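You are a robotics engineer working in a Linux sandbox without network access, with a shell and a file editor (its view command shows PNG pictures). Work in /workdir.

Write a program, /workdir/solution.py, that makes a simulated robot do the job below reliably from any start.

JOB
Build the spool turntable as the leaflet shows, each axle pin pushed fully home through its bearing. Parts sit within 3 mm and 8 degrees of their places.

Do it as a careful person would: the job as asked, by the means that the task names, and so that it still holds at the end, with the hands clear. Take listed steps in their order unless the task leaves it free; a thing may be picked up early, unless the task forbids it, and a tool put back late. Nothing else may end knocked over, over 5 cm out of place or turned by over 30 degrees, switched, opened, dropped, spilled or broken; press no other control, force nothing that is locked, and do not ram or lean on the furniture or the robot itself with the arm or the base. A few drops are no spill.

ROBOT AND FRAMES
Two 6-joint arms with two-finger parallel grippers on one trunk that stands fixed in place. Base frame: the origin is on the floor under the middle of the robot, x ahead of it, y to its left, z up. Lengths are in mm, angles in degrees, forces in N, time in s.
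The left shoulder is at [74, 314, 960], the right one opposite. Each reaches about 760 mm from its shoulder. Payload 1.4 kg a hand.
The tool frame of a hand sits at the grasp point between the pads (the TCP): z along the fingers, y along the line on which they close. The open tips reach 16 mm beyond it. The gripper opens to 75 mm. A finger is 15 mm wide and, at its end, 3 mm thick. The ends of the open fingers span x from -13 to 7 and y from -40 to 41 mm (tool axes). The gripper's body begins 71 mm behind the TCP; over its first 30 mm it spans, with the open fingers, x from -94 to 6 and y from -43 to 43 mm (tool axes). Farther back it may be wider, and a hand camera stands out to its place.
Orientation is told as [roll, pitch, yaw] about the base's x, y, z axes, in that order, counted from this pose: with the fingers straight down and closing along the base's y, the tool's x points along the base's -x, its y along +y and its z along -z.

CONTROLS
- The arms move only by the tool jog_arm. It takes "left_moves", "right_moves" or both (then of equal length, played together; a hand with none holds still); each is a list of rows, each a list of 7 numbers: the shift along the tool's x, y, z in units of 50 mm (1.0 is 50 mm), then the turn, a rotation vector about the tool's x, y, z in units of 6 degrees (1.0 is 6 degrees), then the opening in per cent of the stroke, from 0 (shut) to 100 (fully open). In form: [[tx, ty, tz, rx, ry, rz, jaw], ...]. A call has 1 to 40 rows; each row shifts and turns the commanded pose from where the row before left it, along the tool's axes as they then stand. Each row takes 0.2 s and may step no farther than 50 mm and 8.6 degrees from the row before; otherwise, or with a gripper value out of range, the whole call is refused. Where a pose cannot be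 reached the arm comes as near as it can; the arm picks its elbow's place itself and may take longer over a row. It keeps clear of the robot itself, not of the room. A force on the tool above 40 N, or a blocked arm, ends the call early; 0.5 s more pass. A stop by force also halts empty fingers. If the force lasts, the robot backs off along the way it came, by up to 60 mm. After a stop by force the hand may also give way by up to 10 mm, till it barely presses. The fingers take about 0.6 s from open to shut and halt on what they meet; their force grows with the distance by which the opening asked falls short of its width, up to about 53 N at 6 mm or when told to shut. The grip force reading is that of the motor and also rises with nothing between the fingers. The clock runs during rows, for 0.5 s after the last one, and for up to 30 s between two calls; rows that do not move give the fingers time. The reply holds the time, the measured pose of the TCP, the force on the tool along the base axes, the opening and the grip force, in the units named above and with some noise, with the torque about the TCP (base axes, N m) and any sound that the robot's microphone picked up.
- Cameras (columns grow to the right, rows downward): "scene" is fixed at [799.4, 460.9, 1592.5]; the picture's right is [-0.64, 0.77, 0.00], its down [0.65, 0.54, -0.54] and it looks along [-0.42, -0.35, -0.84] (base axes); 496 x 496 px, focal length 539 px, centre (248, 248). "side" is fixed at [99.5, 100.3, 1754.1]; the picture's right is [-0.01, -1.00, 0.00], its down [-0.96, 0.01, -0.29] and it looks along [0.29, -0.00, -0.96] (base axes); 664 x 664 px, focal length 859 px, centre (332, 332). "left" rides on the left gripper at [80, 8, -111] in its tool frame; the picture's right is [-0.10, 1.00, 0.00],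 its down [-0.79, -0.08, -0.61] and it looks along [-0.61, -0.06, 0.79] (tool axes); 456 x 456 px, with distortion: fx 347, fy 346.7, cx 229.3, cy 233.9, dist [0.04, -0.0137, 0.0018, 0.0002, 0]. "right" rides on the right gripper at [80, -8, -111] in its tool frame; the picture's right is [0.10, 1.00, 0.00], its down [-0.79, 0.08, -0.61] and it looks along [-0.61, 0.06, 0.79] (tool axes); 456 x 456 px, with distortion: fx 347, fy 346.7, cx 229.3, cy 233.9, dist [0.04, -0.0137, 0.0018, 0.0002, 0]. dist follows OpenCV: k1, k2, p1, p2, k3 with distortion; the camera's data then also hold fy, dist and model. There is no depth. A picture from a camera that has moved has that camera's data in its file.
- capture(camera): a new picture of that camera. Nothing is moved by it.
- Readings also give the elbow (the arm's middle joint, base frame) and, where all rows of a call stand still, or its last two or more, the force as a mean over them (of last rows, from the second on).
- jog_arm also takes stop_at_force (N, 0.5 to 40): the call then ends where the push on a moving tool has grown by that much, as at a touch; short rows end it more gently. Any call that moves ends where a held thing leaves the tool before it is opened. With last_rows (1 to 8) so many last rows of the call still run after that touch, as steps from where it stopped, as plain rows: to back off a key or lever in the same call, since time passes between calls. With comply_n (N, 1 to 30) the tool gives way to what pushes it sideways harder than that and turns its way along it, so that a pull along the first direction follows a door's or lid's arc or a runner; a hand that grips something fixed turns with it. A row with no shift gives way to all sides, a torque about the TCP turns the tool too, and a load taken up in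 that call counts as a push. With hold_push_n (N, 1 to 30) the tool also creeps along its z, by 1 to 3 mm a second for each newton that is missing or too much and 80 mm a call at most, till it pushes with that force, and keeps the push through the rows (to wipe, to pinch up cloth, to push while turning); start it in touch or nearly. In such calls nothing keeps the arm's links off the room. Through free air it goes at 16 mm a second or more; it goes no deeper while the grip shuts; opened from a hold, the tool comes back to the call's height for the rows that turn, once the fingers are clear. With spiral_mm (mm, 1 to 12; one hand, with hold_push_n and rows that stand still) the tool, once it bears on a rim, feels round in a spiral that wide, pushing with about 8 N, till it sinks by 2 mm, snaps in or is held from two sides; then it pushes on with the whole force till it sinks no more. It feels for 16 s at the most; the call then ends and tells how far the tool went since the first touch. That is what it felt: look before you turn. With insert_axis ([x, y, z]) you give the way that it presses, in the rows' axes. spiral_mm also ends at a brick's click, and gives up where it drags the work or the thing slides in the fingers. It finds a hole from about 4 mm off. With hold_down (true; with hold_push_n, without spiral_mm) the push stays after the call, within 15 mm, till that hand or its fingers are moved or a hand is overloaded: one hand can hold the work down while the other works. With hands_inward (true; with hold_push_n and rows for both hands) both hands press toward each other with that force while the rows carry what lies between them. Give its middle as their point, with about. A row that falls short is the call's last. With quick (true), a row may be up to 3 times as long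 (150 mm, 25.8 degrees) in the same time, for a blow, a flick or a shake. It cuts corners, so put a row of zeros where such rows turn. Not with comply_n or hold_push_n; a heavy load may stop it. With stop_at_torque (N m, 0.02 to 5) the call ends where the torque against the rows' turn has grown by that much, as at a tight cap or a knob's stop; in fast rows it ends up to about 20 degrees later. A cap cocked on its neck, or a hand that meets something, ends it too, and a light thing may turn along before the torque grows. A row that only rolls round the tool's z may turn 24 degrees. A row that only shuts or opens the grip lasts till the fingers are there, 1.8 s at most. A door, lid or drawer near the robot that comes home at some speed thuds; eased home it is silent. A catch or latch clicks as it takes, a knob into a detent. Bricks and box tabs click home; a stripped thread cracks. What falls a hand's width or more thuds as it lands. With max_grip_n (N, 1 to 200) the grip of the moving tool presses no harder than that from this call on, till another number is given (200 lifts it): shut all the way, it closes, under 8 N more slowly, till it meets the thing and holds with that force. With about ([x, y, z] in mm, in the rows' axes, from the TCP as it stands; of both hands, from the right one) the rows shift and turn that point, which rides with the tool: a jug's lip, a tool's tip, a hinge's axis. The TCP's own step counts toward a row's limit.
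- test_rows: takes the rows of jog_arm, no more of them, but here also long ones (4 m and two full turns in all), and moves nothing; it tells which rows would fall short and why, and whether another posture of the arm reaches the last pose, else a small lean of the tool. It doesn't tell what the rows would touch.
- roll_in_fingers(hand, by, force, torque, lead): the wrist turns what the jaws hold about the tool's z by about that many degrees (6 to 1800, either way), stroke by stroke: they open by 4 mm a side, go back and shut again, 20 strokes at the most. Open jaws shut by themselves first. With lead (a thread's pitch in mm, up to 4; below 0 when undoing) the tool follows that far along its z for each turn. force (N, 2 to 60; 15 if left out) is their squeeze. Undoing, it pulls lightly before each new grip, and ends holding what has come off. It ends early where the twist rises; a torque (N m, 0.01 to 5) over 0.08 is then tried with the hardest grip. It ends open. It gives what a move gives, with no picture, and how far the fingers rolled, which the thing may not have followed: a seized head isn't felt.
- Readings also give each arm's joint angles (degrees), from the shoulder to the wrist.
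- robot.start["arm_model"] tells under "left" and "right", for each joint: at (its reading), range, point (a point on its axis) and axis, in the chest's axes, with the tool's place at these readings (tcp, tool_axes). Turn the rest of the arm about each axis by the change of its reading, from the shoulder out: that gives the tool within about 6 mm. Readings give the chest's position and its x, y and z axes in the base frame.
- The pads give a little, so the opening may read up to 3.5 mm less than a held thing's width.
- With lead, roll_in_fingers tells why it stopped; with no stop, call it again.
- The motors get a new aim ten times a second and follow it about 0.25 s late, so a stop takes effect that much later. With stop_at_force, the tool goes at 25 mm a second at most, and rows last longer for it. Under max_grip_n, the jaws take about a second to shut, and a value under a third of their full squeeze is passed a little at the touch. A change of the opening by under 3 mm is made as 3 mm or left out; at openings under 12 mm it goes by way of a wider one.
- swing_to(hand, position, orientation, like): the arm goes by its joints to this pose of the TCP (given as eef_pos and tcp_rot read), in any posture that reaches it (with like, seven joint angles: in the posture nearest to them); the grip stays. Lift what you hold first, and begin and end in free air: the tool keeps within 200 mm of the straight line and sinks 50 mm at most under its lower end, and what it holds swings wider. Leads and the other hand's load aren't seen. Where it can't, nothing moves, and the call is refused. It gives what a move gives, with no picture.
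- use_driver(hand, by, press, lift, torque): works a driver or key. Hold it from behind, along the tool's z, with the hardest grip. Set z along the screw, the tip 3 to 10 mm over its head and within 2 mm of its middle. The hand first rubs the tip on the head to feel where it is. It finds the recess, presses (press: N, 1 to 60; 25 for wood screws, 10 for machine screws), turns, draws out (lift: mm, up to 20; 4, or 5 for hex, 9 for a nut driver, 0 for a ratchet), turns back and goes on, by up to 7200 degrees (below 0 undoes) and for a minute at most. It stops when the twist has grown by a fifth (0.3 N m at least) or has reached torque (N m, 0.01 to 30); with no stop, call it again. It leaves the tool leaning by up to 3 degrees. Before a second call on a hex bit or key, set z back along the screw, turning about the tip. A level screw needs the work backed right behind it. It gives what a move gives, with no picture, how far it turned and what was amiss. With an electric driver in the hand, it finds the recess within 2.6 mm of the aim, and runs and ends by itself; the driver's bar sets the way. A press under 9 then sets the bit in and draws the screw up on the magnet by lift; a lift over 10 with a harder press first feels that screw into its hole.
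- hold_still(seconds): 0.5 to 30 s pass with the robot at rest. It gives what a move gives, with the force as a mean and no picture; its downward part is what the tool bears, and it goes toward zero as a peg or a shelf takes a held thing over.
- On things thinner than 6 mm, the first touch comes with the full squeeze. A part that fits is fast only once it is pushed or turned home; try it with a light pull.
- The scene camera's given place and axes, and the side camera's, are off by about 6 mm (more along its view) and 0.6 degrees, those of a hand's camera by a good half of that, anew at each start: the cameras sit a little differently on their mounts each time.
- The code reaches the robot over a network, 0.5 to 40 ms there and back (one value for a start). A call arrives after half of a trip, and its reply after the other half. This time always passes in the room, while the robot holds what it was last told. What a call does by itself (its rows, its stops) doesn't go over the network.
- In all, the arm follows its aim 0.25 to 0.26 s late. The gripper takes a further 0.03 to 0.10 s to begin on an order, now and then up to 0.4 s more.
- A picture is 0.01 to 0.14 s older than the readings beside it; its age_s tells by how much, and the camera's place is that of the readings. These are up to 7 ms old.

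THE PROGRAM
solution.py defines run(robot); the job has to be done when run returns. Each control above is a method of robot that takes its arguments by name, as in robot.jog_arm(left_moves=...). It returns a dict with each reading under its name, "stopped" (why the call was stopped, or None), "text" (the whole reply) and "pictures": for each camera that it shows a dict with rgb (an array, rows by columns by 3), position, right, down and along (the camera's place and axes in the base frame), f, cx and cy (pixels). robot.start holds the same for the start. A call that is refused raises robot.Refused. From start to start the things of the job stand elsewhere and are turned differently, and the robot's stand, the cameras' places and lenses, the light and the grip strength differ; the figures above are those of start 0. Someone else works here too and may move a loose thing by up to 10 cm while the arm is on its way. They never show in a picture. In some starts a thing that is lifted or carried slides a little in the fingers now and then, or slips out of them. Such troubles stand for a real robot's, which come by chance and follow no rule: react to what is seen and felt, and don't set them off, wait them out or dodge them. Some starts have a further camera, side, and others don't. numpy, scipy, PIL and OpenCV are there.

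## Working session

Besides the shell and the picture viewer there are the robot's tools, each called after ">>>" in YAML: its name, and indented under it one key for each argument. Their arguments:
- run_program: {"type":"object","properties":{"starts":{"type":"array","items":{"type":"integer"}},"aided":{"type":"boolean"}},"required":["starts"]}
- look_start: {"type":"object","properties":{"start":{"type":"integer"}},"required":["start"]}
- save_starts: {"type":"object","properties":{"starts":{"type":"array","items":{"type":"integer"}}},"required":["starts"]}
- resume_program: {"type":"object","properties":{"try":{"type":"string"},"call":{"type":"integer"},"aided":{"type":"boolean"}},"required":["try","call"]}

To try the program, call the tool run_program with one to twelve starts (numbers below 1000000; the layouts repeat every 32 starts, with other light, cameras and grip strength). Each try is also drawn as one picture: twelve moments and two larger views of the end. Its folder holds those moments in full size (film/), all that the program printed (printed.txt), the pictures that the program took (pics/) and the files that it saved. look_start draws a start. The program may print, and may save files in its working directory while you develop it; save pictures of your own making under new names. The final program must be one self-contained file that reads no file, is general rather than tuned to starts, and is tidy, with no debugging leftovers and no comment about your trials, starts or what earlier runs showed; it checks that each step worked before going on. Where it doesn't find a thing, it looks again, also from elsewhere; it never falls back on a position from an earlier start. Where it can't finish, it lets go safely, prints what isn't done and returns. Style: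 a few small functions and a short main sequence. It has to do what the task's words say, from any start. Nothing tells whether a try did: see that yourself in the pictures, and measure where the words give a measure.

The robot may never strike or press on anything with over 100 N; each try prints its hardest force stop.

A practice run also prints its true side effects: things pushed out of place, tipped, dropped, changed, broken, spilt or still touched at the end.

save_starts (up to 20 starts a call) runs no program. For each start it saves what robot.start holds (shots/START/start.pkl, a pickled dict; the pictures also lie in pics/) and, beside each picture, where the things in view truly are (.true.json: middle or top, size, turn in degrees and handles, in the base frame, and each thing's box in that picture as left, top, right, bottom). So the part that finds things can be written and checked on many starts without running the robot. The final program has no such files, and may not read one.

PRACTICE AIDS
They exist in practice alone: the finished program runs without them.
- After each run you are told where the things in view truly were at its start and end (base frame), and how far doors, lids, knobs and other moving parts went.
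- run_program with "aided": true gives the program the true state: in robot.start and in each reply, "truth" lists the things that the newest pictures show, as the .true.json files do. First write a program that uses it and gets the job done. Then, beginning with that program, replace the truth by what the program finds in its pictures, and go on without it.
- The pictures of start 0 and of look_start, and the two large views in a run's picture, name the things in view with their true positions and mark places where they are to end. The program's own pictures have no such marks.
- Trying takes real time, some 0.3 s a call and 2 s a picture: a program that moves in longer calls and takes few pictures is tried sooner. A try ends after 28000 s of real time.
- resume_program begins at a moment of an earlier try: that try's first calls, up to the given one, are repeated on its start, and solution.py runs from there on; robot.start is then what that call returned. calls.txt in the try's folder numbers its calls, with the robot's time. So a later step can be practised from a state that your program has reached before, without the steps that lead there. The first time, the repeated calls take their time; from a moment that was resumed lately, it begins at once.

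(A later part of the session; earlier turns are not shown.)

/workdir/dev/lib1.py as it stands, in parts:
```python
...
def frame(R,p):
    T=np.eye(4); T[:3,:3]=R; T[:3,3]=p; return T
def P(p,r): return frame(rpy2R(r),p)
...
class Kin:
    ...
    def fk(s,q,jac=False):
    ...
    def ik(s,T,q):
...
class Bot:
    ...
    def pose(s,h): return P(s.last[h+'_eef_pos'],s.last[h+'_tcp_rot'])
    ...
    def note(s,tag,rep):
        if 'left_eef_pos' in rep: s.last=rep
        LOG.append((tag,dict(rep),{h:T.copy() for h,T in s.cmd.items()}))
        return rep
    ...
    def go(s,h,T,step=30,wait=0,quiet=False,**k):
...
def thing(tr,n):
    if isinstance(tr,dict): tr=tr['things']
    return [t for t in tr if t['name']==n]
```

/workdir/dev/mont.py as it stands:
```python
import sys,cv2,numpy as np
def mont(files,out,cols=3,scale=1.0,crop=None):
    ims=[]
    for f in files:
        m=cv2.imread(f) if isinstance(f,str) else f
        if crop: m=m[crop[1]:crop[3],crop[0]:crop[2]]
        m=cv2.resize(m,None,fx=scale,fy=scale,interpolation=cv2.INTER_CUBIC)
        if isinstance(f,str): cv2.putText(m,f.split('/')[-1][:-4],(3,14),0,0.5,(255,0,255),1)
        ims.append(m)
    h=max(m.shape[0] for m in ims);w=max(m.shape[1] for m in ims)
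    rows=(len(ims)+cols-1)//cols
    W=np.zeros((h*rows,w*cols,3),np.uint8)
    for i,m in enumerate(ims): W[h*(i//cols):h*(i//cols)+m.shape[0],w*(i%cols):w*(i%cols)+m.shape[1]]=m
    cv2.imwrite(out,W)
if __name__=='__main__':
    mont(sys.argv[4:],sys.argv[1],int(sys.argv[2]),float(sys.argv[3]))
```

View /workdir/pics/m1.png

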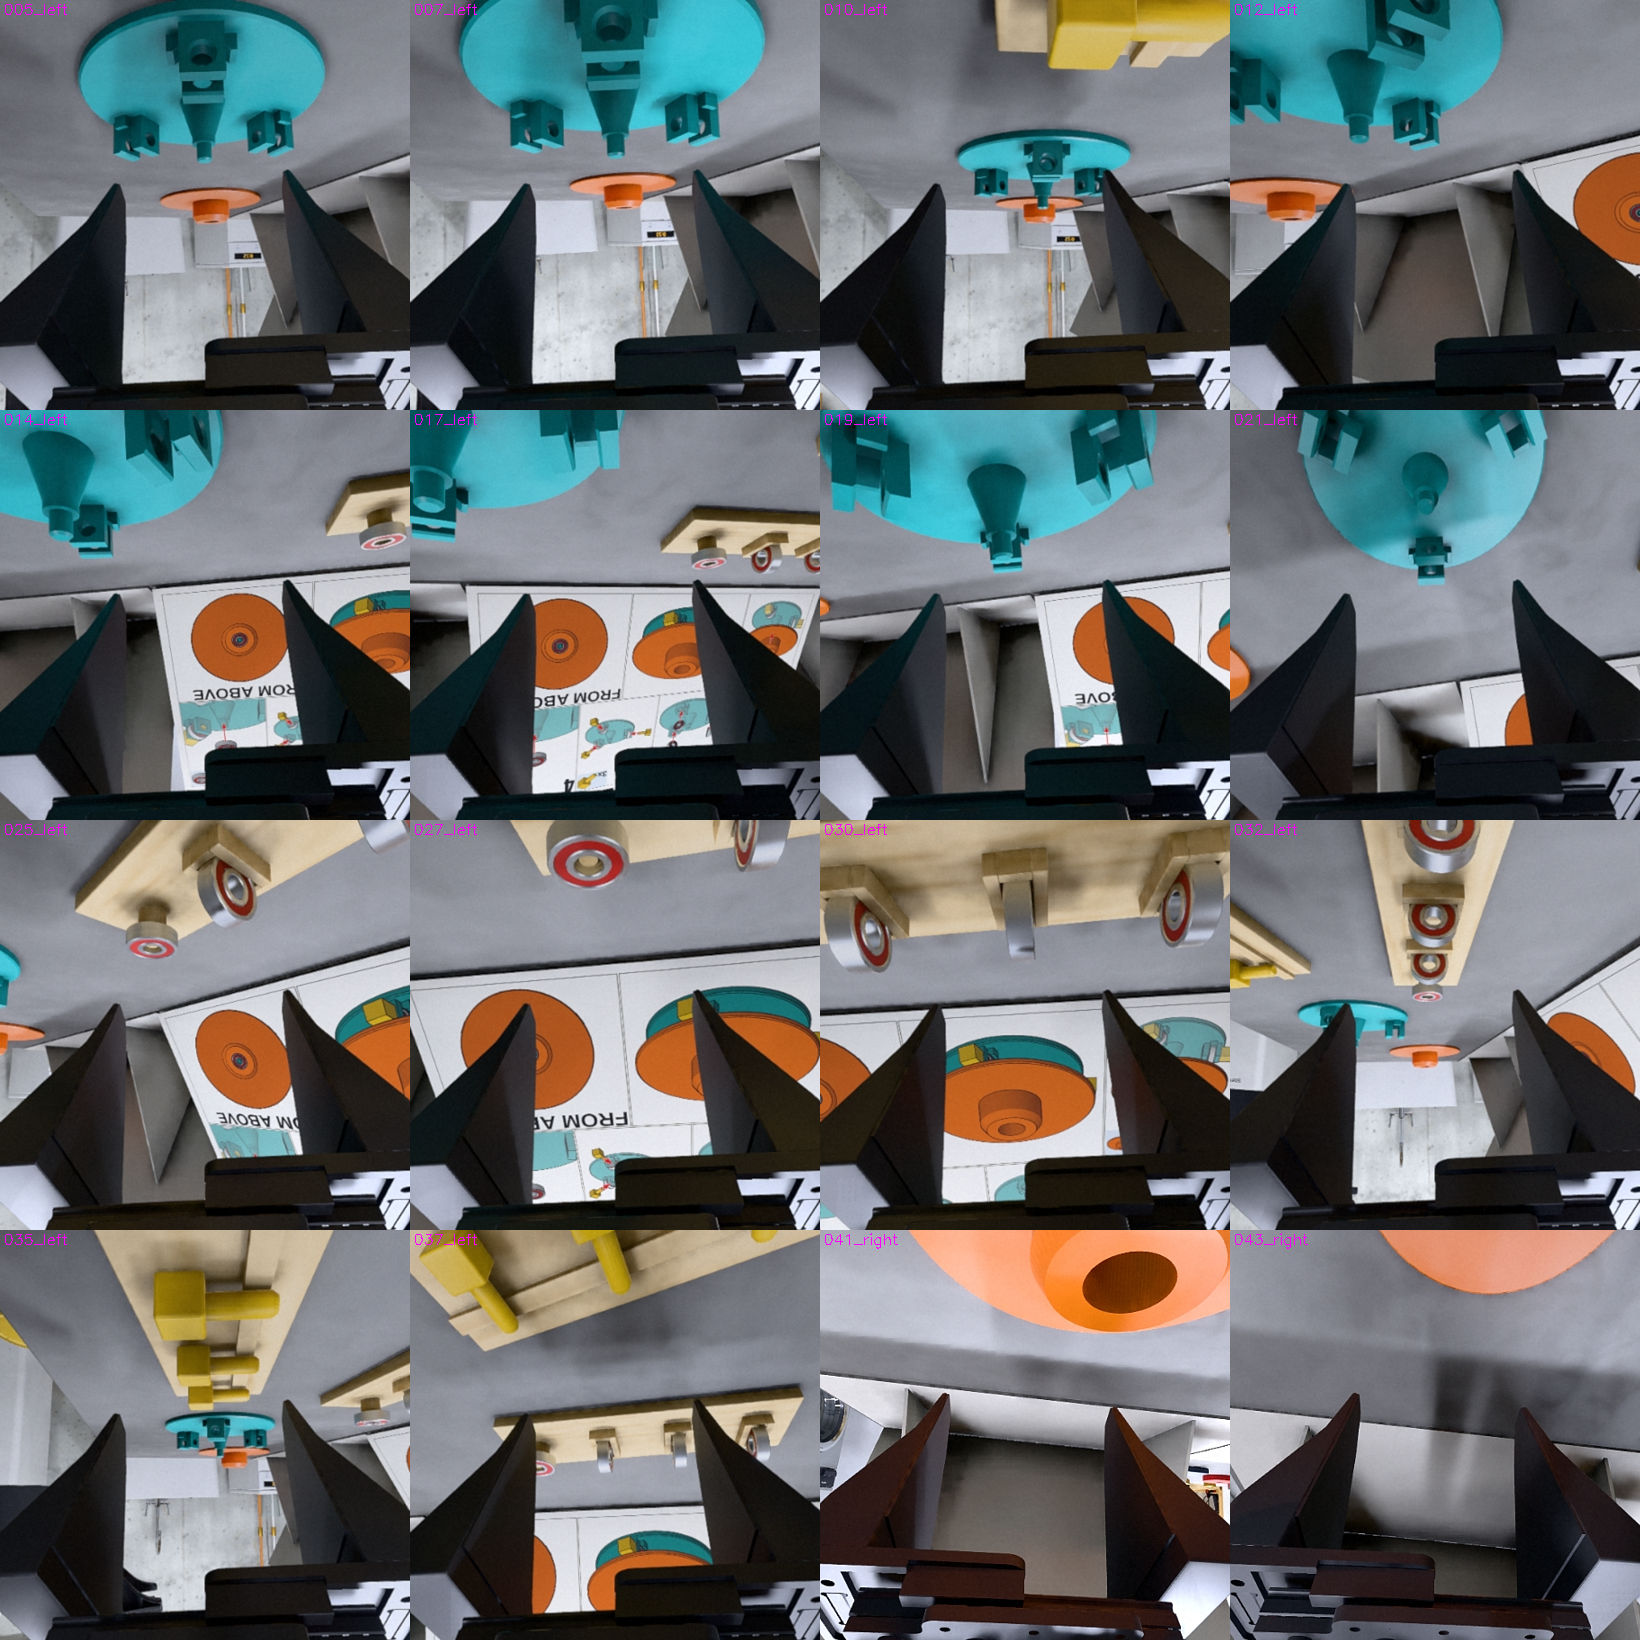

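```bash
cd /workdir && cat > dev/e5.py <<'EOF'
def qrows(b,h,qs):
    rows=[]
    for q in qs: rows+=b.rows(h,b.kin[h].fk(q),45,8.4)
    return b.note('go',b.r.jog_arm(**{h+'_moves':rows}))
def run(robot):
    b=Bot(robot); h='left'; K=b.kin[h]; rng=np.random.default_rng(0)
    b.go('right',P([300,-300,960],[0,0,0]),quiet=True)
    db=np.array([.4,1.4,.85,.7,.55,.5]); out={}
    for name,T in [('A',P([400,100,830],[0,-35,-30])),('B',P([400,100,830],[0,0,-70]))]:
        b.go(h,T,quiet=True); q0=K.ik(T,b.q(h)); s=np.sign(K.ik(frame(T[:3,:3],T[:3,3]-[0,0,10]),q0)-q0+1e-3)
        print(name,q0.round(1),s)
        for prof,back,ramp in [('fast',.8,[.6,1]),('mid',.8,[.5,.8,.95,1]),('slow',.8,[.5,.65,.75,.82,.88,.93,.97,1]),('long',2,[.4,.7,.9,1])]:
            E=[]
            for k in range(8):
                t=q0+rng.uniform(-.3,.3,6); a=t-s*(db+back); e=t+s*db
                qrows(b,h,[a,a]+[a+(e-a)*f for f in ramp]+[e]*3); E.append((b.q(h)-t)*s)
            E=np.array(E); print(prof,E.mean(0).round(2),E.std(0).round(2)); out[name,prof]=E
            q1=b.q(h); b.note('hold',robot.hold_still(seconds=2)); print('  creep',((b.q(h)-q1)*s).round(2))
        T0=b.pose(h); q1=b.q(h); off=e-q1
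        for k in range(1,7):
            t=K.ik(frame(T0[:3,:3],T0[:3,3]-[0,0,3*k]),q0); qrows(b,h,[t+off]*3); print('step',k,(b.pose(h)-T0)[:3,3].round(1),(b.q(h)-t).round(2))
    pickle.dump(out,open('d.pkl','wb'))
EOF
cat dev/lib1.py dev/e5.py > solution.py
```

```text
(no output)
```

>>> run_program:
  starts: [0,5]
  aided: true

```text
start 0: the program ran to its end; ended at 198 s after 87 calls; force stops 0; side effects: none; picture: runs/009_start0/film.png
truly, at the start (base frame, mm): teal turntable base middle [433.0, 41.0, 748.0], turned 139.0 degrees; skate bearing middle [495.0, 321.0, 750.0], turned -142.0 degrees; yellow axle pin middle [364.0, 288.0, 745.0], turned -74.0 degrees; skate bearing middle [498.0, 275.0, 750.0], turned -143.0 degrees; yellow axle pin middle [377.0, 243.0, 745.0], turned -74.0 degrees; skate bearing middle [501.0, 229.0, 750.0], turned -143.0 degrees; yellow axle pin middle [389.0, 199.0, 745.0], turned -74.0 degrees; skate bearing middle [503.0, 186.0, 751.0], turned -87.0 degrees; orange spool platter middle [535.0, -220.0, 746.0], turned 80.0 degrees; pin board middle [376.0, 243.0, 736.0], turned -74.0 degrees; red scrap tray middle [510.0, 570.0, 741.0], turned -90.0 degrees; knurled collar middle [400.0, 750.0, 736.0], turned -90.0 degrees; blue silicone sock middle [470.0, 700.0, 744.0], turned -90.0 degrees; bearing stand middle [499.0, 253.0, 741.0], turned -87.0 degrees
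truly, at the end (base frame, mm): teal turntable base middle [433.0, 41.0, 748.0], turned 139.0 degrees; skate bearing middle [495.0, 321.0, 750.0], turned -142.0 degrees; yellow axle pin middle [364.0, 288.0, 745.0], turned -74.0 degrees; skate bearing middle [498.0, 275.0, 750.0], turned -143.0 degrees; yellow axle pin middle [377.0, 243.0, 745.0], turned -74.0 degrees; skate bearing middle [501.0, 229.0, 750.0], turned -143.0 degrees; yellow axle pin middle [389.0, 199.0, 745.0], turned -74.0 degrees; skate bearing middle [503.0, 186.0, 751.0], turned -87.0 degrees; orange spool platter middle [535.0, -220.0, 746.0], turned 80.0 degrees; pin board middle [376.0, 243.0, 736.0], turned -74.0 degrees; bearing stand middle [499.0, 253.0, 741.0], turned -87.0 degrees; turntable leaflet middle [729.0, 235.0, 863.0], turned -90.0 degrees; winder leaflet middle [731.0, -190.0, 863.0], turned 90.0 degrees
A [ 30.5  17.1 126.    1.8  90.3   0.4] [ 1.  1.  1. -1.  1.  1.]
fast [ 0.19  0.42  0.54 -0.03  0.14  0.08] [0.16 0.14 0.27 0.2  0.13 0.16]
  creep [ 0.   0.1  0.  -0.   0.   0. ]
mid [-0.05  0.29  0.51 -0.03 -0.06 -0.07] [0.12 0.1  0.2  0.23 0.1  0.16]
  creep [ 0.1  0.1  0.  -0.   0.   0. ]
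slow [ 0.04  0.26  0.55  0.24 -0.03 -0.07] [0.08 0.07 0.15 0.24 0.08 0.06]
  creep [ 0.   0.1  0.1 -0.   0.   0. ]
long [-0.13  0.3   0.25 -0.31 -0.25 -0.16] [0.11 0.11 0.25 0.23 0.14 0.07]
  creep [ 0.   0.   0.1 -0.   0.1  0.1]
step 1 [ 0.1 -0.3 -3.2] [ 0.01  0.14 -0.2   0.26  0.08  0.07]
step 2 [ 1.8 -1.1 -4.8] [ 0.01  0.07 -0.43  0.16  0.08  0.07]
step 3 [ 2.2 -1.6 -7.5] [ 0.11  0.09 -0.55  0.26  0.08  0.07]
step 4 [  2.3  -1.8 -10. ] [ 0.11  0.   -0.57  0.26  0.08  0.07]
step 5 [  2.5  -1.9 -13.3] [ 0.11  0.11 -0.68  0.27  0.08  0.07]
step 6 [  2.6  -1.9 -15.9] [ 0.11  0.11 -0.78  0.47  0.08  0.07]
B [ 34.2  41.   83.4  55.6  90.  -35.8] [ 1.  1.  1. -1.  1.  1.]
fast [-0.01 -0.06  0.89  0.55 -0.19 -0.31] [0.14 0.15 0.22 0.1  0.08 0.14]
  creep [ 0.   0.   0.  -0.   0.   0.1]
mid [-0.02 -0.16  0.78  0.49 -0.18 -0.27] [0.06 0.16 0.37 0.27 0.08 0.17]
  creep [ 0.   0.1  0.  -0.   0.   0. ]
slow [-0.01 -0.04  0.98  0.67 -0.18 -0.23] [0.1  0.12 0.18 0.15 0.11 0.08]
  creep [0.  0.  0.  0.1 0.  0. ]
long [ 0.12  0.08  0.81  0.61 -0.08 -0.19] [0.1  0.13 0.24 0.26 0.08 0.12]
  creep [ 0.   0.   0.1 -0.   0.   0. ]
step 1 [ 0.7 -0.6 -1.9] [ 0.06  0.03 -0.28  0.17 -0.06  0.05]
step 2 [ 0.1 -1.6 -5. ] [ 0.16 -0.03 -0.26  0.11 -0.06  0.15]
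step 3 [-0.4 -1.2 -8. ] [ 0.16 -0.09 -0.14  0.05 -0.06  0.15]
step 4 [  0.1  -1.3 -11.1] [ 0.16  0.04 -0.3   0.28  0.04  0.15]
step 5 [ -0.4  -1.1 -14.6] [ 0.16  0.06 -0.16  0.11  0.04  0.15]
step 6 [  0.3  -1.7 -16.5] [ 0.16 -0.02 -0.41  0.24  0.04  0.15]

start 5: the program ran to its end; ended at 201 s after 87 calls; force stops 0; side effects: none; picture: runs/009_start5/film.png
truly, at the start (base frame, mm): teal turntable base middle [492.0, -71.0, 748.0], turned 126.0 degrees; skate bearing middle [637.0, 228.0, 750.0], turned -147.0 degrees; yellow axle pin middle [458.0, 224.0, 745.0], turned -108.0 degrees; skate bearing middle [635.0, 183.0, 750.0], turned -148.0 degrees; yellow axle pin middle [444.0, 181.0, 745.0], turned -108.0 degrees; skate bearing middle [634.0, 137.0, 750.0], turned -148.0 degrees; yellow axle pin middle [429.0, 137.0, 745.0], turned -108.0 degrees; skate bearing middle [633.0, 93.0, 751.0], turned -92.0 degrees; orange spool platter middle [508.0, -286.0, 746.0], turned -157.0 degrees; pin board middle [443.0, 181.0, 736.0], turned -108.0 degrees; knurled collar middle [450.0, 700.0, 736.0], turned -90.0 degrees; red scrap tray middle [560.0, 520.0, 741.0], turned -90.0 degrees; blue silicone sock middle [520.0, 650.0, 744.0], turned -90.0 degrees
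truly, at the end (base frame, mm): teal turntable base middle [492.0, -71.0, 748.0], turned 126.0 degrees; skate bearing middle [637.0, 228.0, 750.0], turned -147.0 degrees; yellow axle pin middle [458.0, 224.0, 745.0], turned -108.0 degrees; skate bearing middle [635.0, 183.0, 750.0], turned -148.0 degrees; yellow axle pin middle [444.0, 181.0, 745.0], turned -108.0 degrees; skate bearing middle [634.0, 137.0, 750.0], turned -148.0 degrees; yellow axle pin middle [429.0, 137.0, 745.0], turned -108.0 degrees; skate bearing middle [633.0, 93.0, 751.0], turned -92.0 degrees; orange spool platter middle [508.0, -286.0, 746.0], turned -157.0 degrees; pin board middle [443.0, 181.0, 736.0], turned -108.0 degrees; bearing stand middle [635.0, 161.0, 741.0], turned -92.0 degrees; turntable leaflet middle [779.0, 185.0, 863.0], turned -90.0 degrees
A [ 30.6  17.2 126.1   1.8  90.3   0.5] [ 1.  1.  1. -1.  1.  1.]
fast [ 0.19  0.53  0.51  0.22  0.21 -0.05] [0.14 0.14 0.28 0.3  0.11 0.15]
  creep [ 0.  0.  0. -0.  0.  0.]
mid [ 0.02  0.31  0.49  0.16  0.12 -0.24] [0.11 0.18 0.06 0.21 0.07 0.1 ]
  creep [ 0.  0.  0. -0.  0.  0.]
slow [ 0.05  0.16  0.55  0.22  0.06 -0.19] [0.11 0.11 0.12 0.11 0.13 0.1 ]
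  creep [ 0.   0.   0.1 -0.   0.   0. ]
long [ 0.02  0.15  0.46 -0.01 -0.07 -0.2 ] [0.09 0.19 0.28 0.24 0.1  0.07]
  creep [ 0.  0.  0. -0.  0.  0.]
step 1 [-0.5  0.2 -2.7] [-0.02 -0.05 -0.26  0.62 -0.03 -0.04]
step 2 [ 0.8 -0.7 -4.6] [-0.02 -0.03 -0.49  0.52 -0.03 -0.04]
step 3 [ 1.  -0.8 -7.7] [-0.02  0.09 -0.52  0.53 -0.03 -0.04]
step 4 [  0.9  -1.  -10.7] [ 0.08  0.01 -0.43  0.53 -0.03 -0.04]
step 5 [  0.8  -1.  -13.7] [ 0.08  0.02 -0.44  0.53 -0.03 -0.04]
step 6 [  0.5  -0.9 -16.8] [ 0.08  0.01 -0.34  0.43 -0.03 -0.04]
B [ 34.2  41.   83.4  55.6  90.  -35.8] [ 1.  1.  1. -1.  1.  1.]
fast [ 0.1   0.06  0.45  0.42  0.03 -0.23] [0.09 0.18 0.29 0.2  0.08 0.11]
  creep [ 0.1  0.   0.  -0.   0.   0.1]
mid [ 0.07 -0.16  0.73  0.57 -0.05 -0.21] [0.04 0.11 0.16 0.11 0.08 0.1 ]
  creep [ 0.   0.1  0.  -0.   0.   0. ]
slow [ 0.09 -0.09  0.93  0.71  0.09 -0.16] [0.1  0.13 0.08 0.1  0.16 0.14]
  creep [ 0.   0.   0.1 -0.   0.   0. ]
long [ 0.06 -0.06  0.79  0.63 -0.08 -0.21] [0.11 0.11 0.11 0.2  0.08 0.09]
  creep [ 0.1  0.   0.  -0.   0.   0. ]
step 1 [ 0.5 -0.1 -1.8] [ 0.06 -0.14 -0.12  0.13  0.21  0.16]
step 2 [ 0.9 -0.5 -5.7] [ 0.06  0.1  -0.3   0.07  0.21  0.16]
step 3 [ 0.4 -0.2 -8.7] [ 0.06  0.04 -0.18  0.11  0.21  0.16]
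step 4 [  0.8  -0.6 -11.1] [ 0.06  0.07 -0.35  0.15  0.21  0.26]
step 5 [  0.    0.2 -15.1] [ 0.06 -0.11  0.09 -0.12  0.21  0.26]
step 6 [ -0.7   0.3 -17.6] [ 0.06 -0.19  0.34 -0.19  0.21  0.26]
```

```bash
cd /workdir; for d in runs/009*; do cat $d/printed.txt; done; python3 dev/mont.py pics/m1.png 8 0.5 $(for i in $(seq 0 31); do echo shots/$i/pics/000_left.png; done)
```

```text
A [ 30.5  17.1 126.    1.8  90.3   0.4] [ 1.  1.  1. -1.  1.  1.]
fast [ 0.19  0.42  0.54 -0.03  0.14  0.08] [0.16 0.14 0.27 0.2  0.13 0.16]
  creep [ 0.   0.1  0.  -0.   0.   0. ]
mid [-0.05  0.29  0.51 -0.03 -0.06 -0.07] [0.12 0.1  0.2  0.23 0.1  0.16]
  creep [ 0.1  0.1  0.  -0.   0.   0. ]
slow [ 0.04  0.26  0.55  0.24 -0.03 -0.07] [0.08 0.07 0.15 0.24 0.08 0.06]
  creep [ 0.   0.1  0.1 -0.   0.   0. ]
long [-0.13  0.3   0.25 -0.31 -0.25 -0.16] [0.11 0.11 0.25 0.23 0.14 0.07]
  creep [ 0.   0.   0.1 -0.   0.1  0.1]
step 1 [ 0.1 -0.3 -3.2] [ 0.01  0.14 -0.2   0.26  0.08  0.07]
step 2 [ 1.8 -1.1 -4.8] [ 0.01  0.07 -0.43  0.16  0.08  0.07]
step 3 [ 2.2 -1.6 -7.5] [ 0.11  0.09 -0.55  0.26  0.08  0.07]
step 4 [  2.3  -1.8 -10. ] [ 0.11  0.   -0.57  0.26  0.08  0.07]
step 5 [  2.5  -1.9 -13.3] [ 0.11  0.11 -0.68  0.27  0.08  0.07]
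step 6 [  2.6  -1.9 -15.9] [ 0.11  0.11 -0.78  0.47  0.08  0.07]
B [ 34.2  41.   83.4  55.6  90.  -35.8] [ 1.  1.  1. -1.  1.  1.]
fast [-0.01 -0.06  0.89  0.55 -0.19 -0.31] [0.14 0.15 0.22 0.1  0.08 0.14]
  creep [ 0.   0.   0.  -0.   0.   0.1]
mid [-0.02 -0.16  0.78  0.49 -0.18 -0.27] [0.06 0.16 0.37 0.27 0.08 0.17]
  creep [ 0.   0.1  0.  -0.   0.   0. ]
slow [-0.01 -0.04  0.98  0.67 -0.18 -0.23] [0.1  0.12 0.18 0.15 0.11 0.08]
  creep [0.  0.  0.  0.1 0.  0. ]
long [ 0.12  0.08  0.81  0.61 -0.08 -0.19] [0.1  0.13 0.24 0.26 0.08 0.12]
  creep [ 0.   0.   0.1 -0.   0.   0. ]
step 1 [ 0.7 -0.6 -1.9] [ 0.06  0.03 -0.28  0.17 -0.06  0.05]
step 2 [ 0.1 -1.6 -5. ] [ 0.16 -0.03 -0.26  0.11 -0.06  0.15]
step 3 [-0.4 -1.2 -8. ] [ 0.16 -0.09 -0.14  0.05 -0.06  0.15]
step 4 [  0.1  -1.3 -11.1] [ 0.16  0.04 -0.3   0.28  0.04  0.15]
step 5 [ -0.4  -1.1 -14.6] [ 0.16  0.06 -0.16  0.11  0.04  0.15]
step 6 [  0.3  -1.7 -16.5] [ 0.16 -0.02 -0.41  0.24  0.04  0.15]
A [ 30.6  17.2 126.1   1.8  90.3   0.5] [ 1.  1.  1. -1.  1.  1.]
fast [ 0.19  0.53  0.51  0.22  0.21 -0.05] [0.14 0.14 0.28 0.3  0.11 0.15]
  creep [ 0.  0.  0. -0.  0.  0.]
mid [ 0.02  0.31  0.49  0.16  0.12 -0.24] [0.11 0.18 0.06 0.21 0.07 0.1 ]
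  creep [ 0.  0.  0. -0.  0.  0.]
slow [ 0.05  0.16  0.55  0.22  0.06 -0.19] [0.11 0.11 0.12 0.11 0.13 0.1 ]
  creep [ 0.   0.   0.1 -0.   0.   0. ]
long [ 0.02  0.15  0.46 -0.01 -0.07 -0.2 ] [0.09 0.19 0.28 0.24 0.1  0.07]
  creep [ 0.  0.  0. -0.  0.  0.]
step 1 [-0.5  0.2 -2.7] [-0.02 -0.05 -0.26  0.62 -0.03 -0.04]
step 2 [ 0.8 -0.7 -4.6] [-0.02 -0.03 -0.49  0.52 -0.03 -0.04]
step 3 [ 1.  -0.8 -7.7] [-0.02  0.09 -0.52  0.53 -0.03 -0.04]
step 4 [  0.9  -1.  -10.7] [ 0.08  0.01 -0.43  0.53 -0.03 -0.04]
step 5 [  0.8  -1.  -13.7] [ 0.08  0.02 -0.44  0.53 -0.03 -0.04]
step 6 [  0.5  -0.9 -16.8] [ 0.08  0.01 -0.34  0.43 -0.03 -0.04]
B [ 34.2  41.   83.4  55.6  90.  -35.8] [ 1.  1.  1. -1.  1.  1.]
fast [ 0.1   0.06  0.45  0.42  0.03 -0.23] [0.09 0.18 0.29 0.2  0.08 0.11]
  creep [ 0.1  0.   0.  -0.   0.   0.1]
mid [ 0.07 -0.16  0.73  0.57 -0.05 -0.21] [0.04 0.11 0.16 0.11 0.08 0.1 ]
  creep [ 0.   0.1  0.  -0.   0.   0. ]
slow [ 0.09 -0.09  0.93  0.71  0.09 -0.16] [0.1  0.13 0.08 0.1  0.16 0.14]
  creep [ 0.   0.   0.1 -0.   0.   0. ]
long [ 0.06 -0.06  0.79  0.63 -0.08 -0.21] [0.11 0.11 0.11 0.2  0.08 0.09]
  creep [ 0.1  0.   0.  -0.   0.   0. ]
step 1 [ 0.5 -0.1 -1.8] [ 0.06 -0.14 -0.12  0.13  0.21  0.16]
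step 2 [ 0.9 -0.5 -5.7] [ 0.06  0.1  -0.3   0.07  0.21  0.16]
step 3 [ 0.4 -0.2 -8.7] [ 0.06  0.04 -0.18  0.11  0.21  0.16]
step 4 [  0.8  -0.6 -11.1] [ 0.06  0.07 -0.35  0.15  0.21  0.26]
step 5 [  0.    0.2 -15.1] [ 0.06 -0.11  0.09 -0.12  0.21  0.26]
step 6 [ -0.7   0.3 -17.6] [ 0.06 -0.19  0.34 -0.19  0.21  0.26]
```

View /workdir/pics/m1.png

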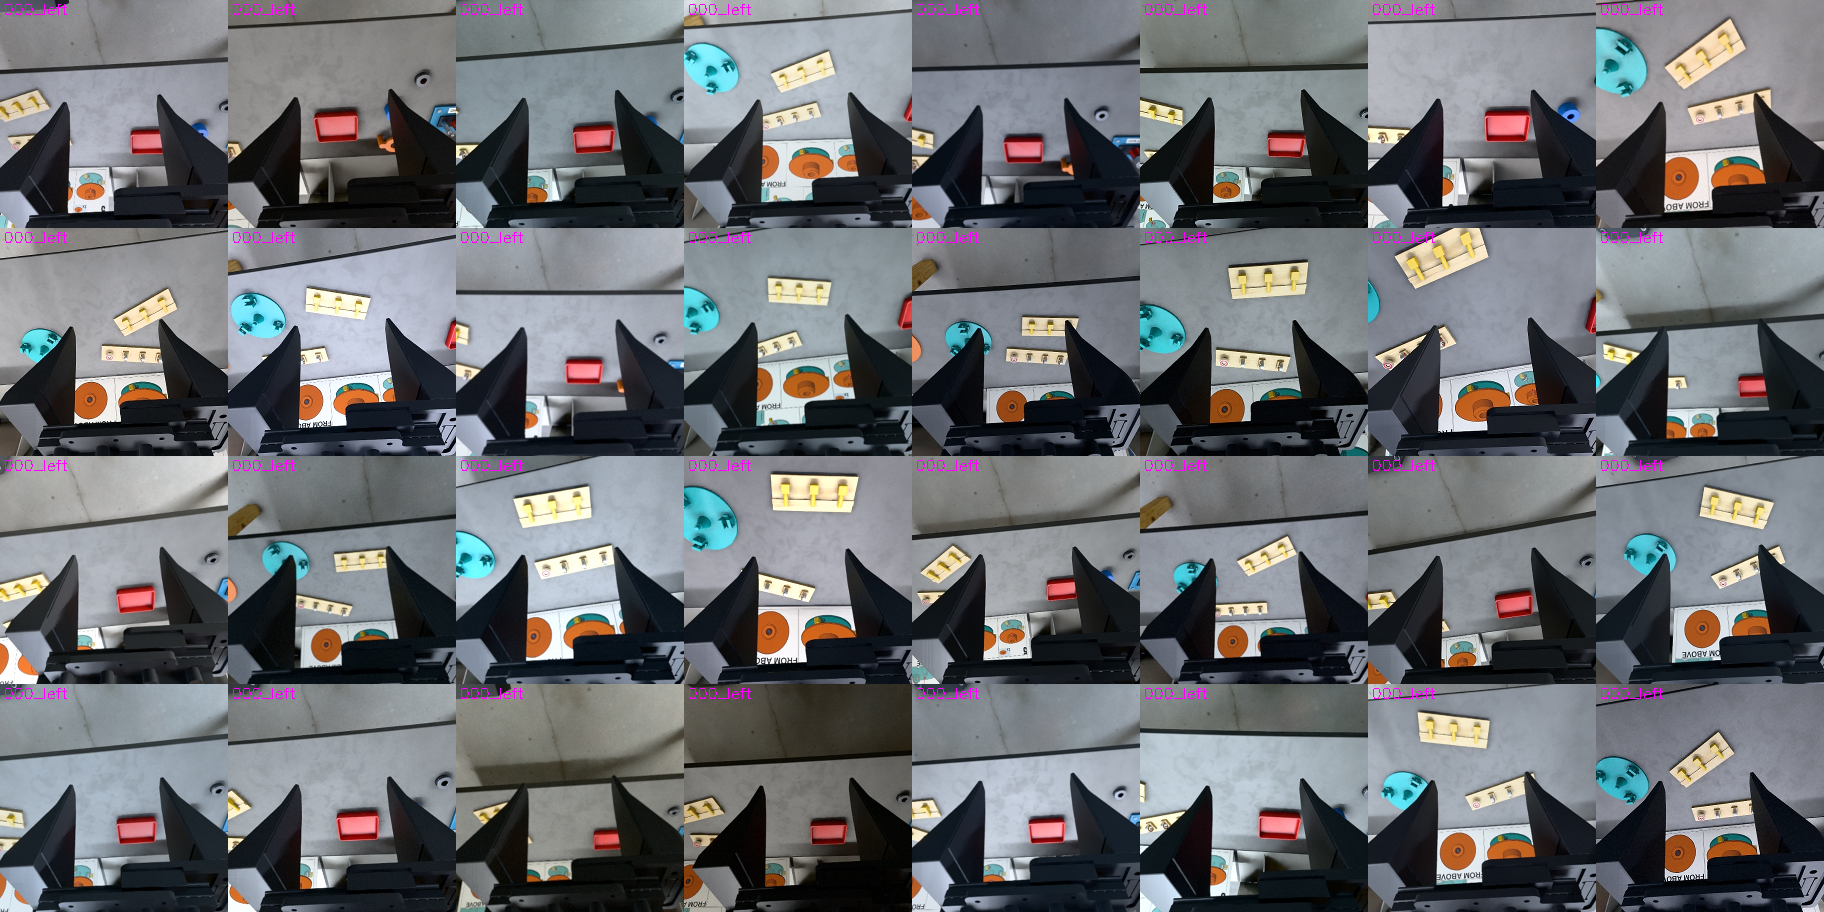

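```bash
cd /workdir
cat > dev/reach.py <<'EOF'
import sys,json,glob; sys.path.insert(0,'dev')
from lib1 import *
def truth(i):
    T={}
    for f in glob.glob(f'shots/{i}/pics/*.true.json'):
        for t in json.load(open(f))['things']: T[t['name'],tuple(t['centre'])]=t
    return list(T.values())
if __name__=='__main__':
  for i in range(32):
    s=pickle.load(open(f'shots/{i}/start.pkl','rb')); K=Kin(s,'left'); tr=truth(i)
    g=lambda n:(thing(tr,n) or [dict(centre=[0,0,0],yaw=0)])[0]
    st,bd,ba,pl=g('bearing stand'),g('pin board'),g('teal turntable base'),g('orange spool platter')
    out=[]
    for x in (-68,-22,24,68):
        a=np.radians(st['yaw']); p=np.array([st['centre'][0]+x*np.cos(a),st['centre'][1]+x*np.sin(a),760.])
        hd=st['yaw']+90 if x<60 else np.degrees(np.arctan2(p[1]-300,p[0]-60))
        for th in range(0,60,3):
            q=K.ik(P(p,[0,-th,hd]),[0,30,100,20,90,0])
            if q is not None and q[2]<165 and q[2]>15 and (q>K.rng[:,0]+3).all() and (q<K.rng[:,1]-3).all(): break
        out.append(th)
    print(i,'stand',st['centre'][:2],st['yaw'],out,'board',bd['centre'][:2],bd['yaw'],'base',ba['centre'][:2],'plat',pl['centre'][:2],'tray',g('red scrap tray')['centre'][:2])
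  print(K.rng,K.pt,K.ax,K.at)
EOF
python3 dev/reach.py
```

```text
0 stand [499.0, 253.0] -87.0 [0, 0, 0, 0] board [376.0, 243.0] -74.0 base [433.0, 41.0] plat [535.0, -220.0] tray [510.0, 570.0]
1 stand [563.0, 172.0] -99.0 [9, 9, 9, 12] board [429.0, 167.0] -107.0 base [486.0, -54.0] plat [464.0, -256.0] tray [510.0, 520.0]
2 stand [0, 0] 0 [57, 57, 57, 0] board [414.0, 246.0] -57.0 base [448.0, 42.0] plat [486.0, -182.0] tray [510.0, 620.0]
3 stand [530.0, 201.0] -75.0 [0, 0, 0, 6] board [397.0, 250.0] -72.0 base [378.0, 39.0] plat [486.0, -201.0] tray [0, 0]
4 stand [0, 0] 0 [57, 57, 57, 0] board [505.0, 217.0] -110.0 base [488.0, -52.0] plat [495.0, -223.0] tray [560.0, 520.0]
5 stand [0, 0] 0 [57, 57, 57, 0] board [443.0, 181.0] -108.0 base [492.0, -71.0] plat [508.0, -286.0] tray [560.0, 520.0]
6 stand [538.0, 241.0] -95.0 [0, 0, 0, 0] board [370.0, 133.0] -73.0 base [518.0, -22.0] plat [472.0, -254.0] tray [510.0, 570.0]
7 stand [497.0, 298.0] -80.0 [0, 0, 0, 0] board [381.0, 253.0] -60.0 base [381.0, 85.0] plat [473.0, -134.0] tray [510.0, 620.0]
8 stand [555.0, 248.0] -100.0 [6, 3, 3, 3] board [436.0, 278.0] -64.0 base [510.0, 8.0] plat [520.0, -257.0] tray [0, 0]
9 stand [531.0, 107.0] -88.0 [0, 3, 9, 12] board [383.0, 251.0] -108.0 base [390.0, 62.0] plat [500.0, -159.0] tray [510.0, 570.0]
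10 stand [565.0, 116.0] -111.0 [15, 12, 12, 12] board [417.0, 118.0] -113.0 base [575.0, -143.0] plat [502.0, -337.0] tray [560.0, 470.0]
11 stand [520.0, 220.0] -78.0 [0, 0, 0, 3] board [368.0, 327.0] -102.0 base [380.0, 62.0] plat [357.0, -172.0] tray [460.0, 620.0]
12 stand [595.0, 250.0] -100.0 [15, 12, 12, 12] board [492.0, 283.0] -96.0 base [522.0, 68.0] plat [518.0, -133.0] tray [0, 0]
13 stand [557.0, 145.0] -104.0 [9, 9, 9, 12] board [372.0, 197.0] -93.0 base [449.0, -52.0] plat [495.0, -252.0] tray [510.0, 520.0]
14 stand [526.0, 33.0] -75.0 [0, 9, 18, 24] board [351.0, 147.0] -77.0 base [386.0, -46.0] plat [487.0, -339.0] tray [510.0, 470.0]
15 stand [0, 0] 0 [57, 57, 57, 0] board [466.0, 213.0] -115.0 base [537.0, 15.0] plat [555.0, -168.0] tray [0, 0]
16 stand [0, 0] 0 [57, 57, 57, 0] board [378.0, 388.0] -81.0 base [431.0, 129.0] plat [457.0, -101.0] tray [460.0, 670.0]
17 stand [635.0, 215.0] -112.0 [30, 24, 21, 21] board [477.0, 343.0] -90.0 base [465.0, 146.0] plat [523.0, -93.0] tray [0, 0]
18 stand [486.0, 257.0] -87.0 [0, 0, 0, 0] board [356.0, 240.0] -92.0 base [423.0, 21.0] plat [462.0, -200.0] tray [510.0, 570.0]
19 stand [509.0, 185.0] -110.0 [0, 0, 0, 0] board [300.0, 269.0] -93.0 base [344.0, 65.0] plat [370.0, -216.0] tray [0, 0]
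20 stand [0, 0] 0 [57, 57, 57, 0] board [422.0, 293.0] -57.0 base [515.0, -32.0] plat [521.0, -234.0] tray [560.0, 620.0]
21 stand [666.0, 140.0] -90.0 [30, 33, 36, 39] board [476.0, 237.0] -64.0 base [538.0, 36.0] plat [529.0, -253.0] tray [0, 0]
22 stand [0, 0] 0 [57, 57, 57, 0] board [470.0, 140.0] -94.0 base [493.0, -44.0] plat [528.0, -281.0] tray [560.0, 520.0]
23 stand [463.0, 344.0] -68.0 [0, 0, 0, 0] board [311.0, 324.0] -109.0 base [401.0, 114.0] plat [392.0, -134.0] tray [0, 0]
24 stand [0, 0] 0 [57, 57, 57, 0] board [428.0, 267.0] -108.0 base [418.0, 76.0] plat [453.0, -127.0] tray [510.0, 620.0]
25 stand [0, 0] 0 [57, 57, 57, 0] board [439.0, 245.0] -66.0 base [501.0, 47.0] plat [494.0, -252.0] tray [510.0, 570.0]
26 stand [0, 0] 0 [57, 57, 57, 0] board [464.0, 299.0] -76.0 base [533.0, 36.0] plat [572.0, -215.0] tray [0, 0]
27 stand [0, 0] 0 [57, 57, 57, 0] board [464.0, 165.0] -76.0 base [447.0, -74.0] plat [541.0, -279.0] tray [560.0, 520.0]
28 stand [0, 0] 0 [57, 57, 57, 0] board [462.0, 113.0] -88.0 base [532.0, -97.0] plat [476.0, -342.0] tray [560.0, 470.0]
29 stand [527.0, 304.0] -74.0 [0, 0, 0, 0] board [402.0, 237.0] -112.0 base [503.0, 59.0] plat [422.0, -161.0] tray [510.0, 620.0]
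30 stand [515.0, 289.0] -73.0 [0, 0, 0, 0] board [355.0, 196.0] -101.0 base [497.0, 52.0] plat [515.0, -203.0] tray [0, 0]
31 stand [571.0, 210.0] -88.0 [6, 6, 9, 12] board [424.0, 168.0] -60.0 base [444.0, -24.0] plat [477.0, -243.0] tray [510.0, 520.0]
[[-148.  173.]
 [ -88.  118.]
 [   2.  175.]
 [ -88.   88.]
 [   2.  178.]
 [-118.  118.]] [[  60.   300.   919.1]
 [  79.2  294.3  960. ]
 [ 141.2  275.7 1215.9]
 [ 382.8  203.6 1211.5]
 [ 420.7  192.3 1137.4]
 [ 382.8  203.5 1102.2]] [[ 0.          0.         -1.        ]
 [ 0.28609994  0.95819978  0.        ]
 [ 0.28609994  0.95819978  0.        ]
 [ 0.28609994  0.95819978  0.        ]
 [ 0.95819978 -0.28609993 -0.0001    ]
 [ 0.00139998  0.00449995  0.9999889 ]] [16.63 14.19 90.6  75.22 89.73 16.41]
```

```bash
mkdir -p /workdir/src && cd /workdir && cat > src/a_geometry.py <<'EOF'
"""Builds the spool turntable: three upright bearings, three axle pins, the centre bearing, the platter.

Every part is found by fitting its edges in the pictures of the hand cameras, and each hand is steered
by what it sees. Lengths are in mm, angles in degrees, poses are 4x4 matrices.
"""
from functools import lru_cache
from itertools import product

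import cv2
import numpy as np
from numpy.linalg import inv, norm
from scipy.spatial import ConvexHull
from scipy.spatial.transform import Rotation

TABLE = 730.0


class Trouble(Exception):
    """A step did not work out."""


# ---------------------------------------------------------------- poses

def frame(rotation, place):
    pose = np.eye(4)
    pose[:3, :3], pose[:3, 3] = rotation, place
    return pose


def twist(six):
    """The pose of a shift and a rotation vector."""
    return frame(cv2.Rodrigues(np.radians(np.array(six[3:], float)))[0], six[:3])


def untwist(pose):
    return np.r_[pose[:3, 3], Rotation.from_matrix(pose[:3, :3]).as_rotvec(degrees=True)]


def at(x=0, y=0, z=0, yaw=0):
    return twist([x, y, z, 0, 0, yaw])


def pitched(angle):
    return twist([0, 0, 0, 0, angle, 0])


def apply(pose, points):
    return np.asarray(points, float) @ pose[:3, :3].T + pose[:3, 3]


def direction(vector):
    return np.degrees(np.arctan2(vector[1], vector[0]))


def wrap(angle, period=360):
    return (angle + period / 2) % period - period / 2


def hand(place, heading, lean):
    """The tool pose whose fingers point down, tilted by `lean` toward `heading`."""
    return at(*place, heading) @ pitched(180 - lean)


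def raised(pose, height):
    return at(z=height) @ pose


EOF
cat > src/d_arm.py <<'EOF'
# ---------------------------------------------------------------- arms

JOINTS = [0, 1, 3, 4, 5, 6]
FRICTION = np.array([0.4, 1.4, 0.85, 0.7, 0.55, 0.5])    # how far each joint trails its command
SCATTER = np.array([0.25, 0.14, 0.16, 0.16, 0.11, 0.11])  # how exactly each joint can be set


class Arm:
    """One arm: its kinematics, and moves that make up for the friction in its joints."""

    def __init__(self, robot, side):
        model, chest = robot.start["arm_model"][side], robot.start["chest position"]
        self.robot, self.side, self.reply = robot, side, robot.start
        self.zero, self.limits = np.array(model["at"])[JOINTS], np.array(model["range"])[JOINTS]
        self.pivots, self.axes = np.array(model["point"])[JOINTS] + chest, np.array(model["axis"])[JOINTS]
        self.axes /= norm(self.axes, axis=1, keepdims=True)
        axes = Rotation.from_matrix(np.transpose(model["tool_axes"])).as_matrix()
        self.tool = frame(axes, np.add(model["tcp"], chest))
        self.command, self.jaw = self.pose, 100.0
        self.bias, self.band = np.zeros(6), FRICTION.copy()

    @property
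    def pose(self):
        turn = Rotation.from_euler("xyz", self.reply[self.side + "_tcp_rot"], degrees=True).as_matrix()
        return frame(turn, self.reply[self.side + "_eef_pos"]) @ pitched(180)

    @property
    def joints(self):
        return self.solve(self.pose, np.array(self.reply[self.side + "_joint angles"])[JOINTS])[0]

    @property
    def width(self):
        return self.reply[self.side + "_gripper_width"]

    def facing(self, place):
        """The heading from the shoulder to a place."""
        return direction(np.subtract(place[:2], self.pivots[0, :2]))

    def forward(self, joints):
        """The tool pose at these joint angles, and its Jacobian in the tool's axes."""
        pose, axes, pivots = np.eye(4), [], []
        for axis, pivot, angle in zip(self.axes, self.pivots, np.radians(joints - self.zero)):
            axes.append(pose[:3, :3] @ axis)
            pivots.append(apply(pose, pivot))
            turn = cv2.Rodrigues(axis * angle)[0]
            pose = pose @ frame(turn, pivot - turn @ pivot)
        pose = pose @ self.tool
        shifts = np.radians(np.cross(axes, pose[:3, 3] - pivots))
        return pose, np.c_[shifts @ pose[:3, :3], axes @ pose[:3, :3]].T

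    def solve(self, goal, joints, margin=0.0):
        """The joint angles that come nearest to the goal, and whether they reach it."""
        low, high = self.limits[:, 0] + margin, self.limits[:, 1] - margin
        high[2] -= 2 * margin
        for _ in range(40):
            pose, jacobian = self.forward(joints)
            error = untwist(inv(pose) @ goal)
            if norm(error) < 0.005:
                return joints, True
            step = np.linalg.solve(jacobian.T @ jacobian + 0.01 * np.eye(6), jacobian.T @ error)
            joints = np.clip(joints + step / max(1, abs(step).max() / 20), low, high)
        return joints, False

    def reaches(self, *goals):
        return all(self.solve(goal, np.array([-self.facing(goal[:3, 3]), 30, 100, 30, 90, 0]), 5)[1] for goal in goals)

    def send(self, poses, **options):
        """Commands the poses in turn, a row each where the step allows it."""
        rows = []
        for pose in poses:
            step = untwist(inv(self.command) @ pose)
            count = int(max(norm(step[:3]) / 48, norm(step[3:]) / 8.4)) + 1
            turn = twist(step / count)[:3, :3]
            for i in range(count):
                shift = step[:3] / count @ np.linalg.matrix_power(turn, i)
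                rows.append([float(v) for v in (*shift / 50, *step[3:] / count / 6, self.jaw)])
            self.command = pose
        for i in range(0, len(rows), 40):
            self.reply = self.robot.jog_arm(**{self.side + "_moves": rows[i:i + 40]}, **options)
            if self.reply["stopped"]:
                self.command = self.pose
                return False
        return True

    def drive(self, path, learn=(0, 0)):
        """Follows a path of joint angles, leading each moving joint by its friction."""
        steps = np.diff(path, axis=0)
        leads = np.sign(steps) * (np.ptp(path, axis=0) > 0.05) * self.band
        aims = [path[0] + 0.8 * leads[0], *(path[1:] + leads), *[path[-1] + leads[-1]] * 3, path[-1]]
        done = self.send([self.forward(aim + self.bias)[0] for aim in aims])
        short = np.clip(path[-1] - self.joints, -1.5, 1.5) * (leads[-1] != 0) * done
        self.bias += learn[0] * short
        self.band = np.clip(self.band + learn[1] * short * np.sign(leads[-1]), 0.5 * FRICTION, 1.6 * FRICTION)
        return done

    def move(self, *goals, pace=30.0, touching=False):
        """Goes through the goals in straight lines, about `pace` mm a row, and eases into each."""
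        path, start = [self.joints], self.pose
        for goal in goals:
            step = untwist(inv(start) @ goal)
            count = int(max(norm(step[:3]), 5 * norm(step[3:])) / pace) + 3
            for share in np.sin(np.linspace(-0.3, 0.5, count + 1)[1:] * np.pi):
                joints, reached = self.solve(start @ twist(step * (share + 0.809) / 1.809), path[-1], 2.5)
                path.append(joints)
            if not reached:
                raise Trouble(f"the {self.side} hand cannot reach {goal[:3, 3].round()}")
            start = goal
        return self.drive(np.array(path), (0, 0) if touching else (0.7, 0.05))

    def nudge(self, goal, point, tolerance):
        """Brings `point` (a pose in the tool) to where `goal` puts it, with as few joints as will do."""
        for _ in range(6):
            joints = self.joints
            there = self.forward(joints)[0] @ point
            error = untwist(inv(there) @ goal @ point) / tolerance
            if abs(error).max() < 1:
                return
            effect = np.transpose([untwist(inv(there) @ self.forward(joints + unit)[0] @ point) / tolerance
                                   for unit in np.eye(6)])
            plans = []
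            for used in np.array(list(product((0, 1), repeat=6))[1:]):
                step = np.linalg.lstsq(effect * used, error, rcond=None)[0] * used
                plans.append((norm(effect @ step - error) ** 2 + norm(effect * used * SCATTER) ** 2, step))
            step = min(plans, key=lambda plan: plan[0])[1]
            self.drive(joints + np.outer([0, 0.5, 0.85, 1], step), (0.35, 0.25))

    def grip(self, width, force=200):
        """Sets the opening (mm) and returns the width at which the fingers halt."""
        self.jaw = min(100.0, width / 0.75)
        self.send([self.command] * (7 if width == 0 else 3), max_grip_n=force)
        return self.width


EOF
cat > dev/trace.py <<'EOF'
import pickle, time
np.set_printoptions(suppress=True,linewidth=200,precision=2)
LOG=[]
class Spy:
    def __init__(s,r): s._r=r; s.start=r.start; s.Refused=r.Refused; s.n=0; LOG.append(('start',dict(r.start),None))
    def __getattr__(s,name):
        f=getattr(s._r,name)
        def g(**k):
            rep=f(**k); s.n+=1; LOG.append(('cap' if name=='capture' else name,dict(rep),k))
            if rep.get('stopped'): print('   STOPPED call',s.n,name,rep['stopped'])
            return rep
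        return g
def thing(tr,n): return [t for t in tr if t['name']==n]
def save(): pickle.dump(LOG,open('log.pkl','wb'))
EOF
cat > dev/e6.py <<'EOF'
def run(robot):
    robot=Spy(robot); L,R=Arm(robot,'left'),Arm(robot,'right'); rng=np.random.default_rng(1)
    R.move(hand([280,-300,960],0,10))
    tol=np.array([.5,.5,.5,1.2,1.2,1.2])
    for T in [hand([400,100,830],-30,35),hand([400,100,810],-70,10),hand([520,200,830],0,25),hand([380,60,820],40,15)]:
        L.move(raised(T,40),T); print('move err',untwist(inv(L.pose)@T),'bias',L.bias,'band',L.band)
        for k in range(6):
            G=T@twist(np.r_[rng.normal(0,1.5,3),0,0,0]); n=robot.n
            L.nudge(G,at(z=12),tol); print('  ',robot.n-n,untwist(inv(L.pose@at(z=12))@G@at(z=12)))
        G=L.pose
        for d in (-14,0,-14):
            L.move(raised(G,d),pace=3); print('   slide',d,(raised(G,d)-L.pose)[:3,3])
    print('bias',L.bias,'band',L.band)
    save()
EOF
cat src/a_geometry.py src/d_arm.py dev/trace.py dev/e6.py > solution.py
```

```text
(no output)
```

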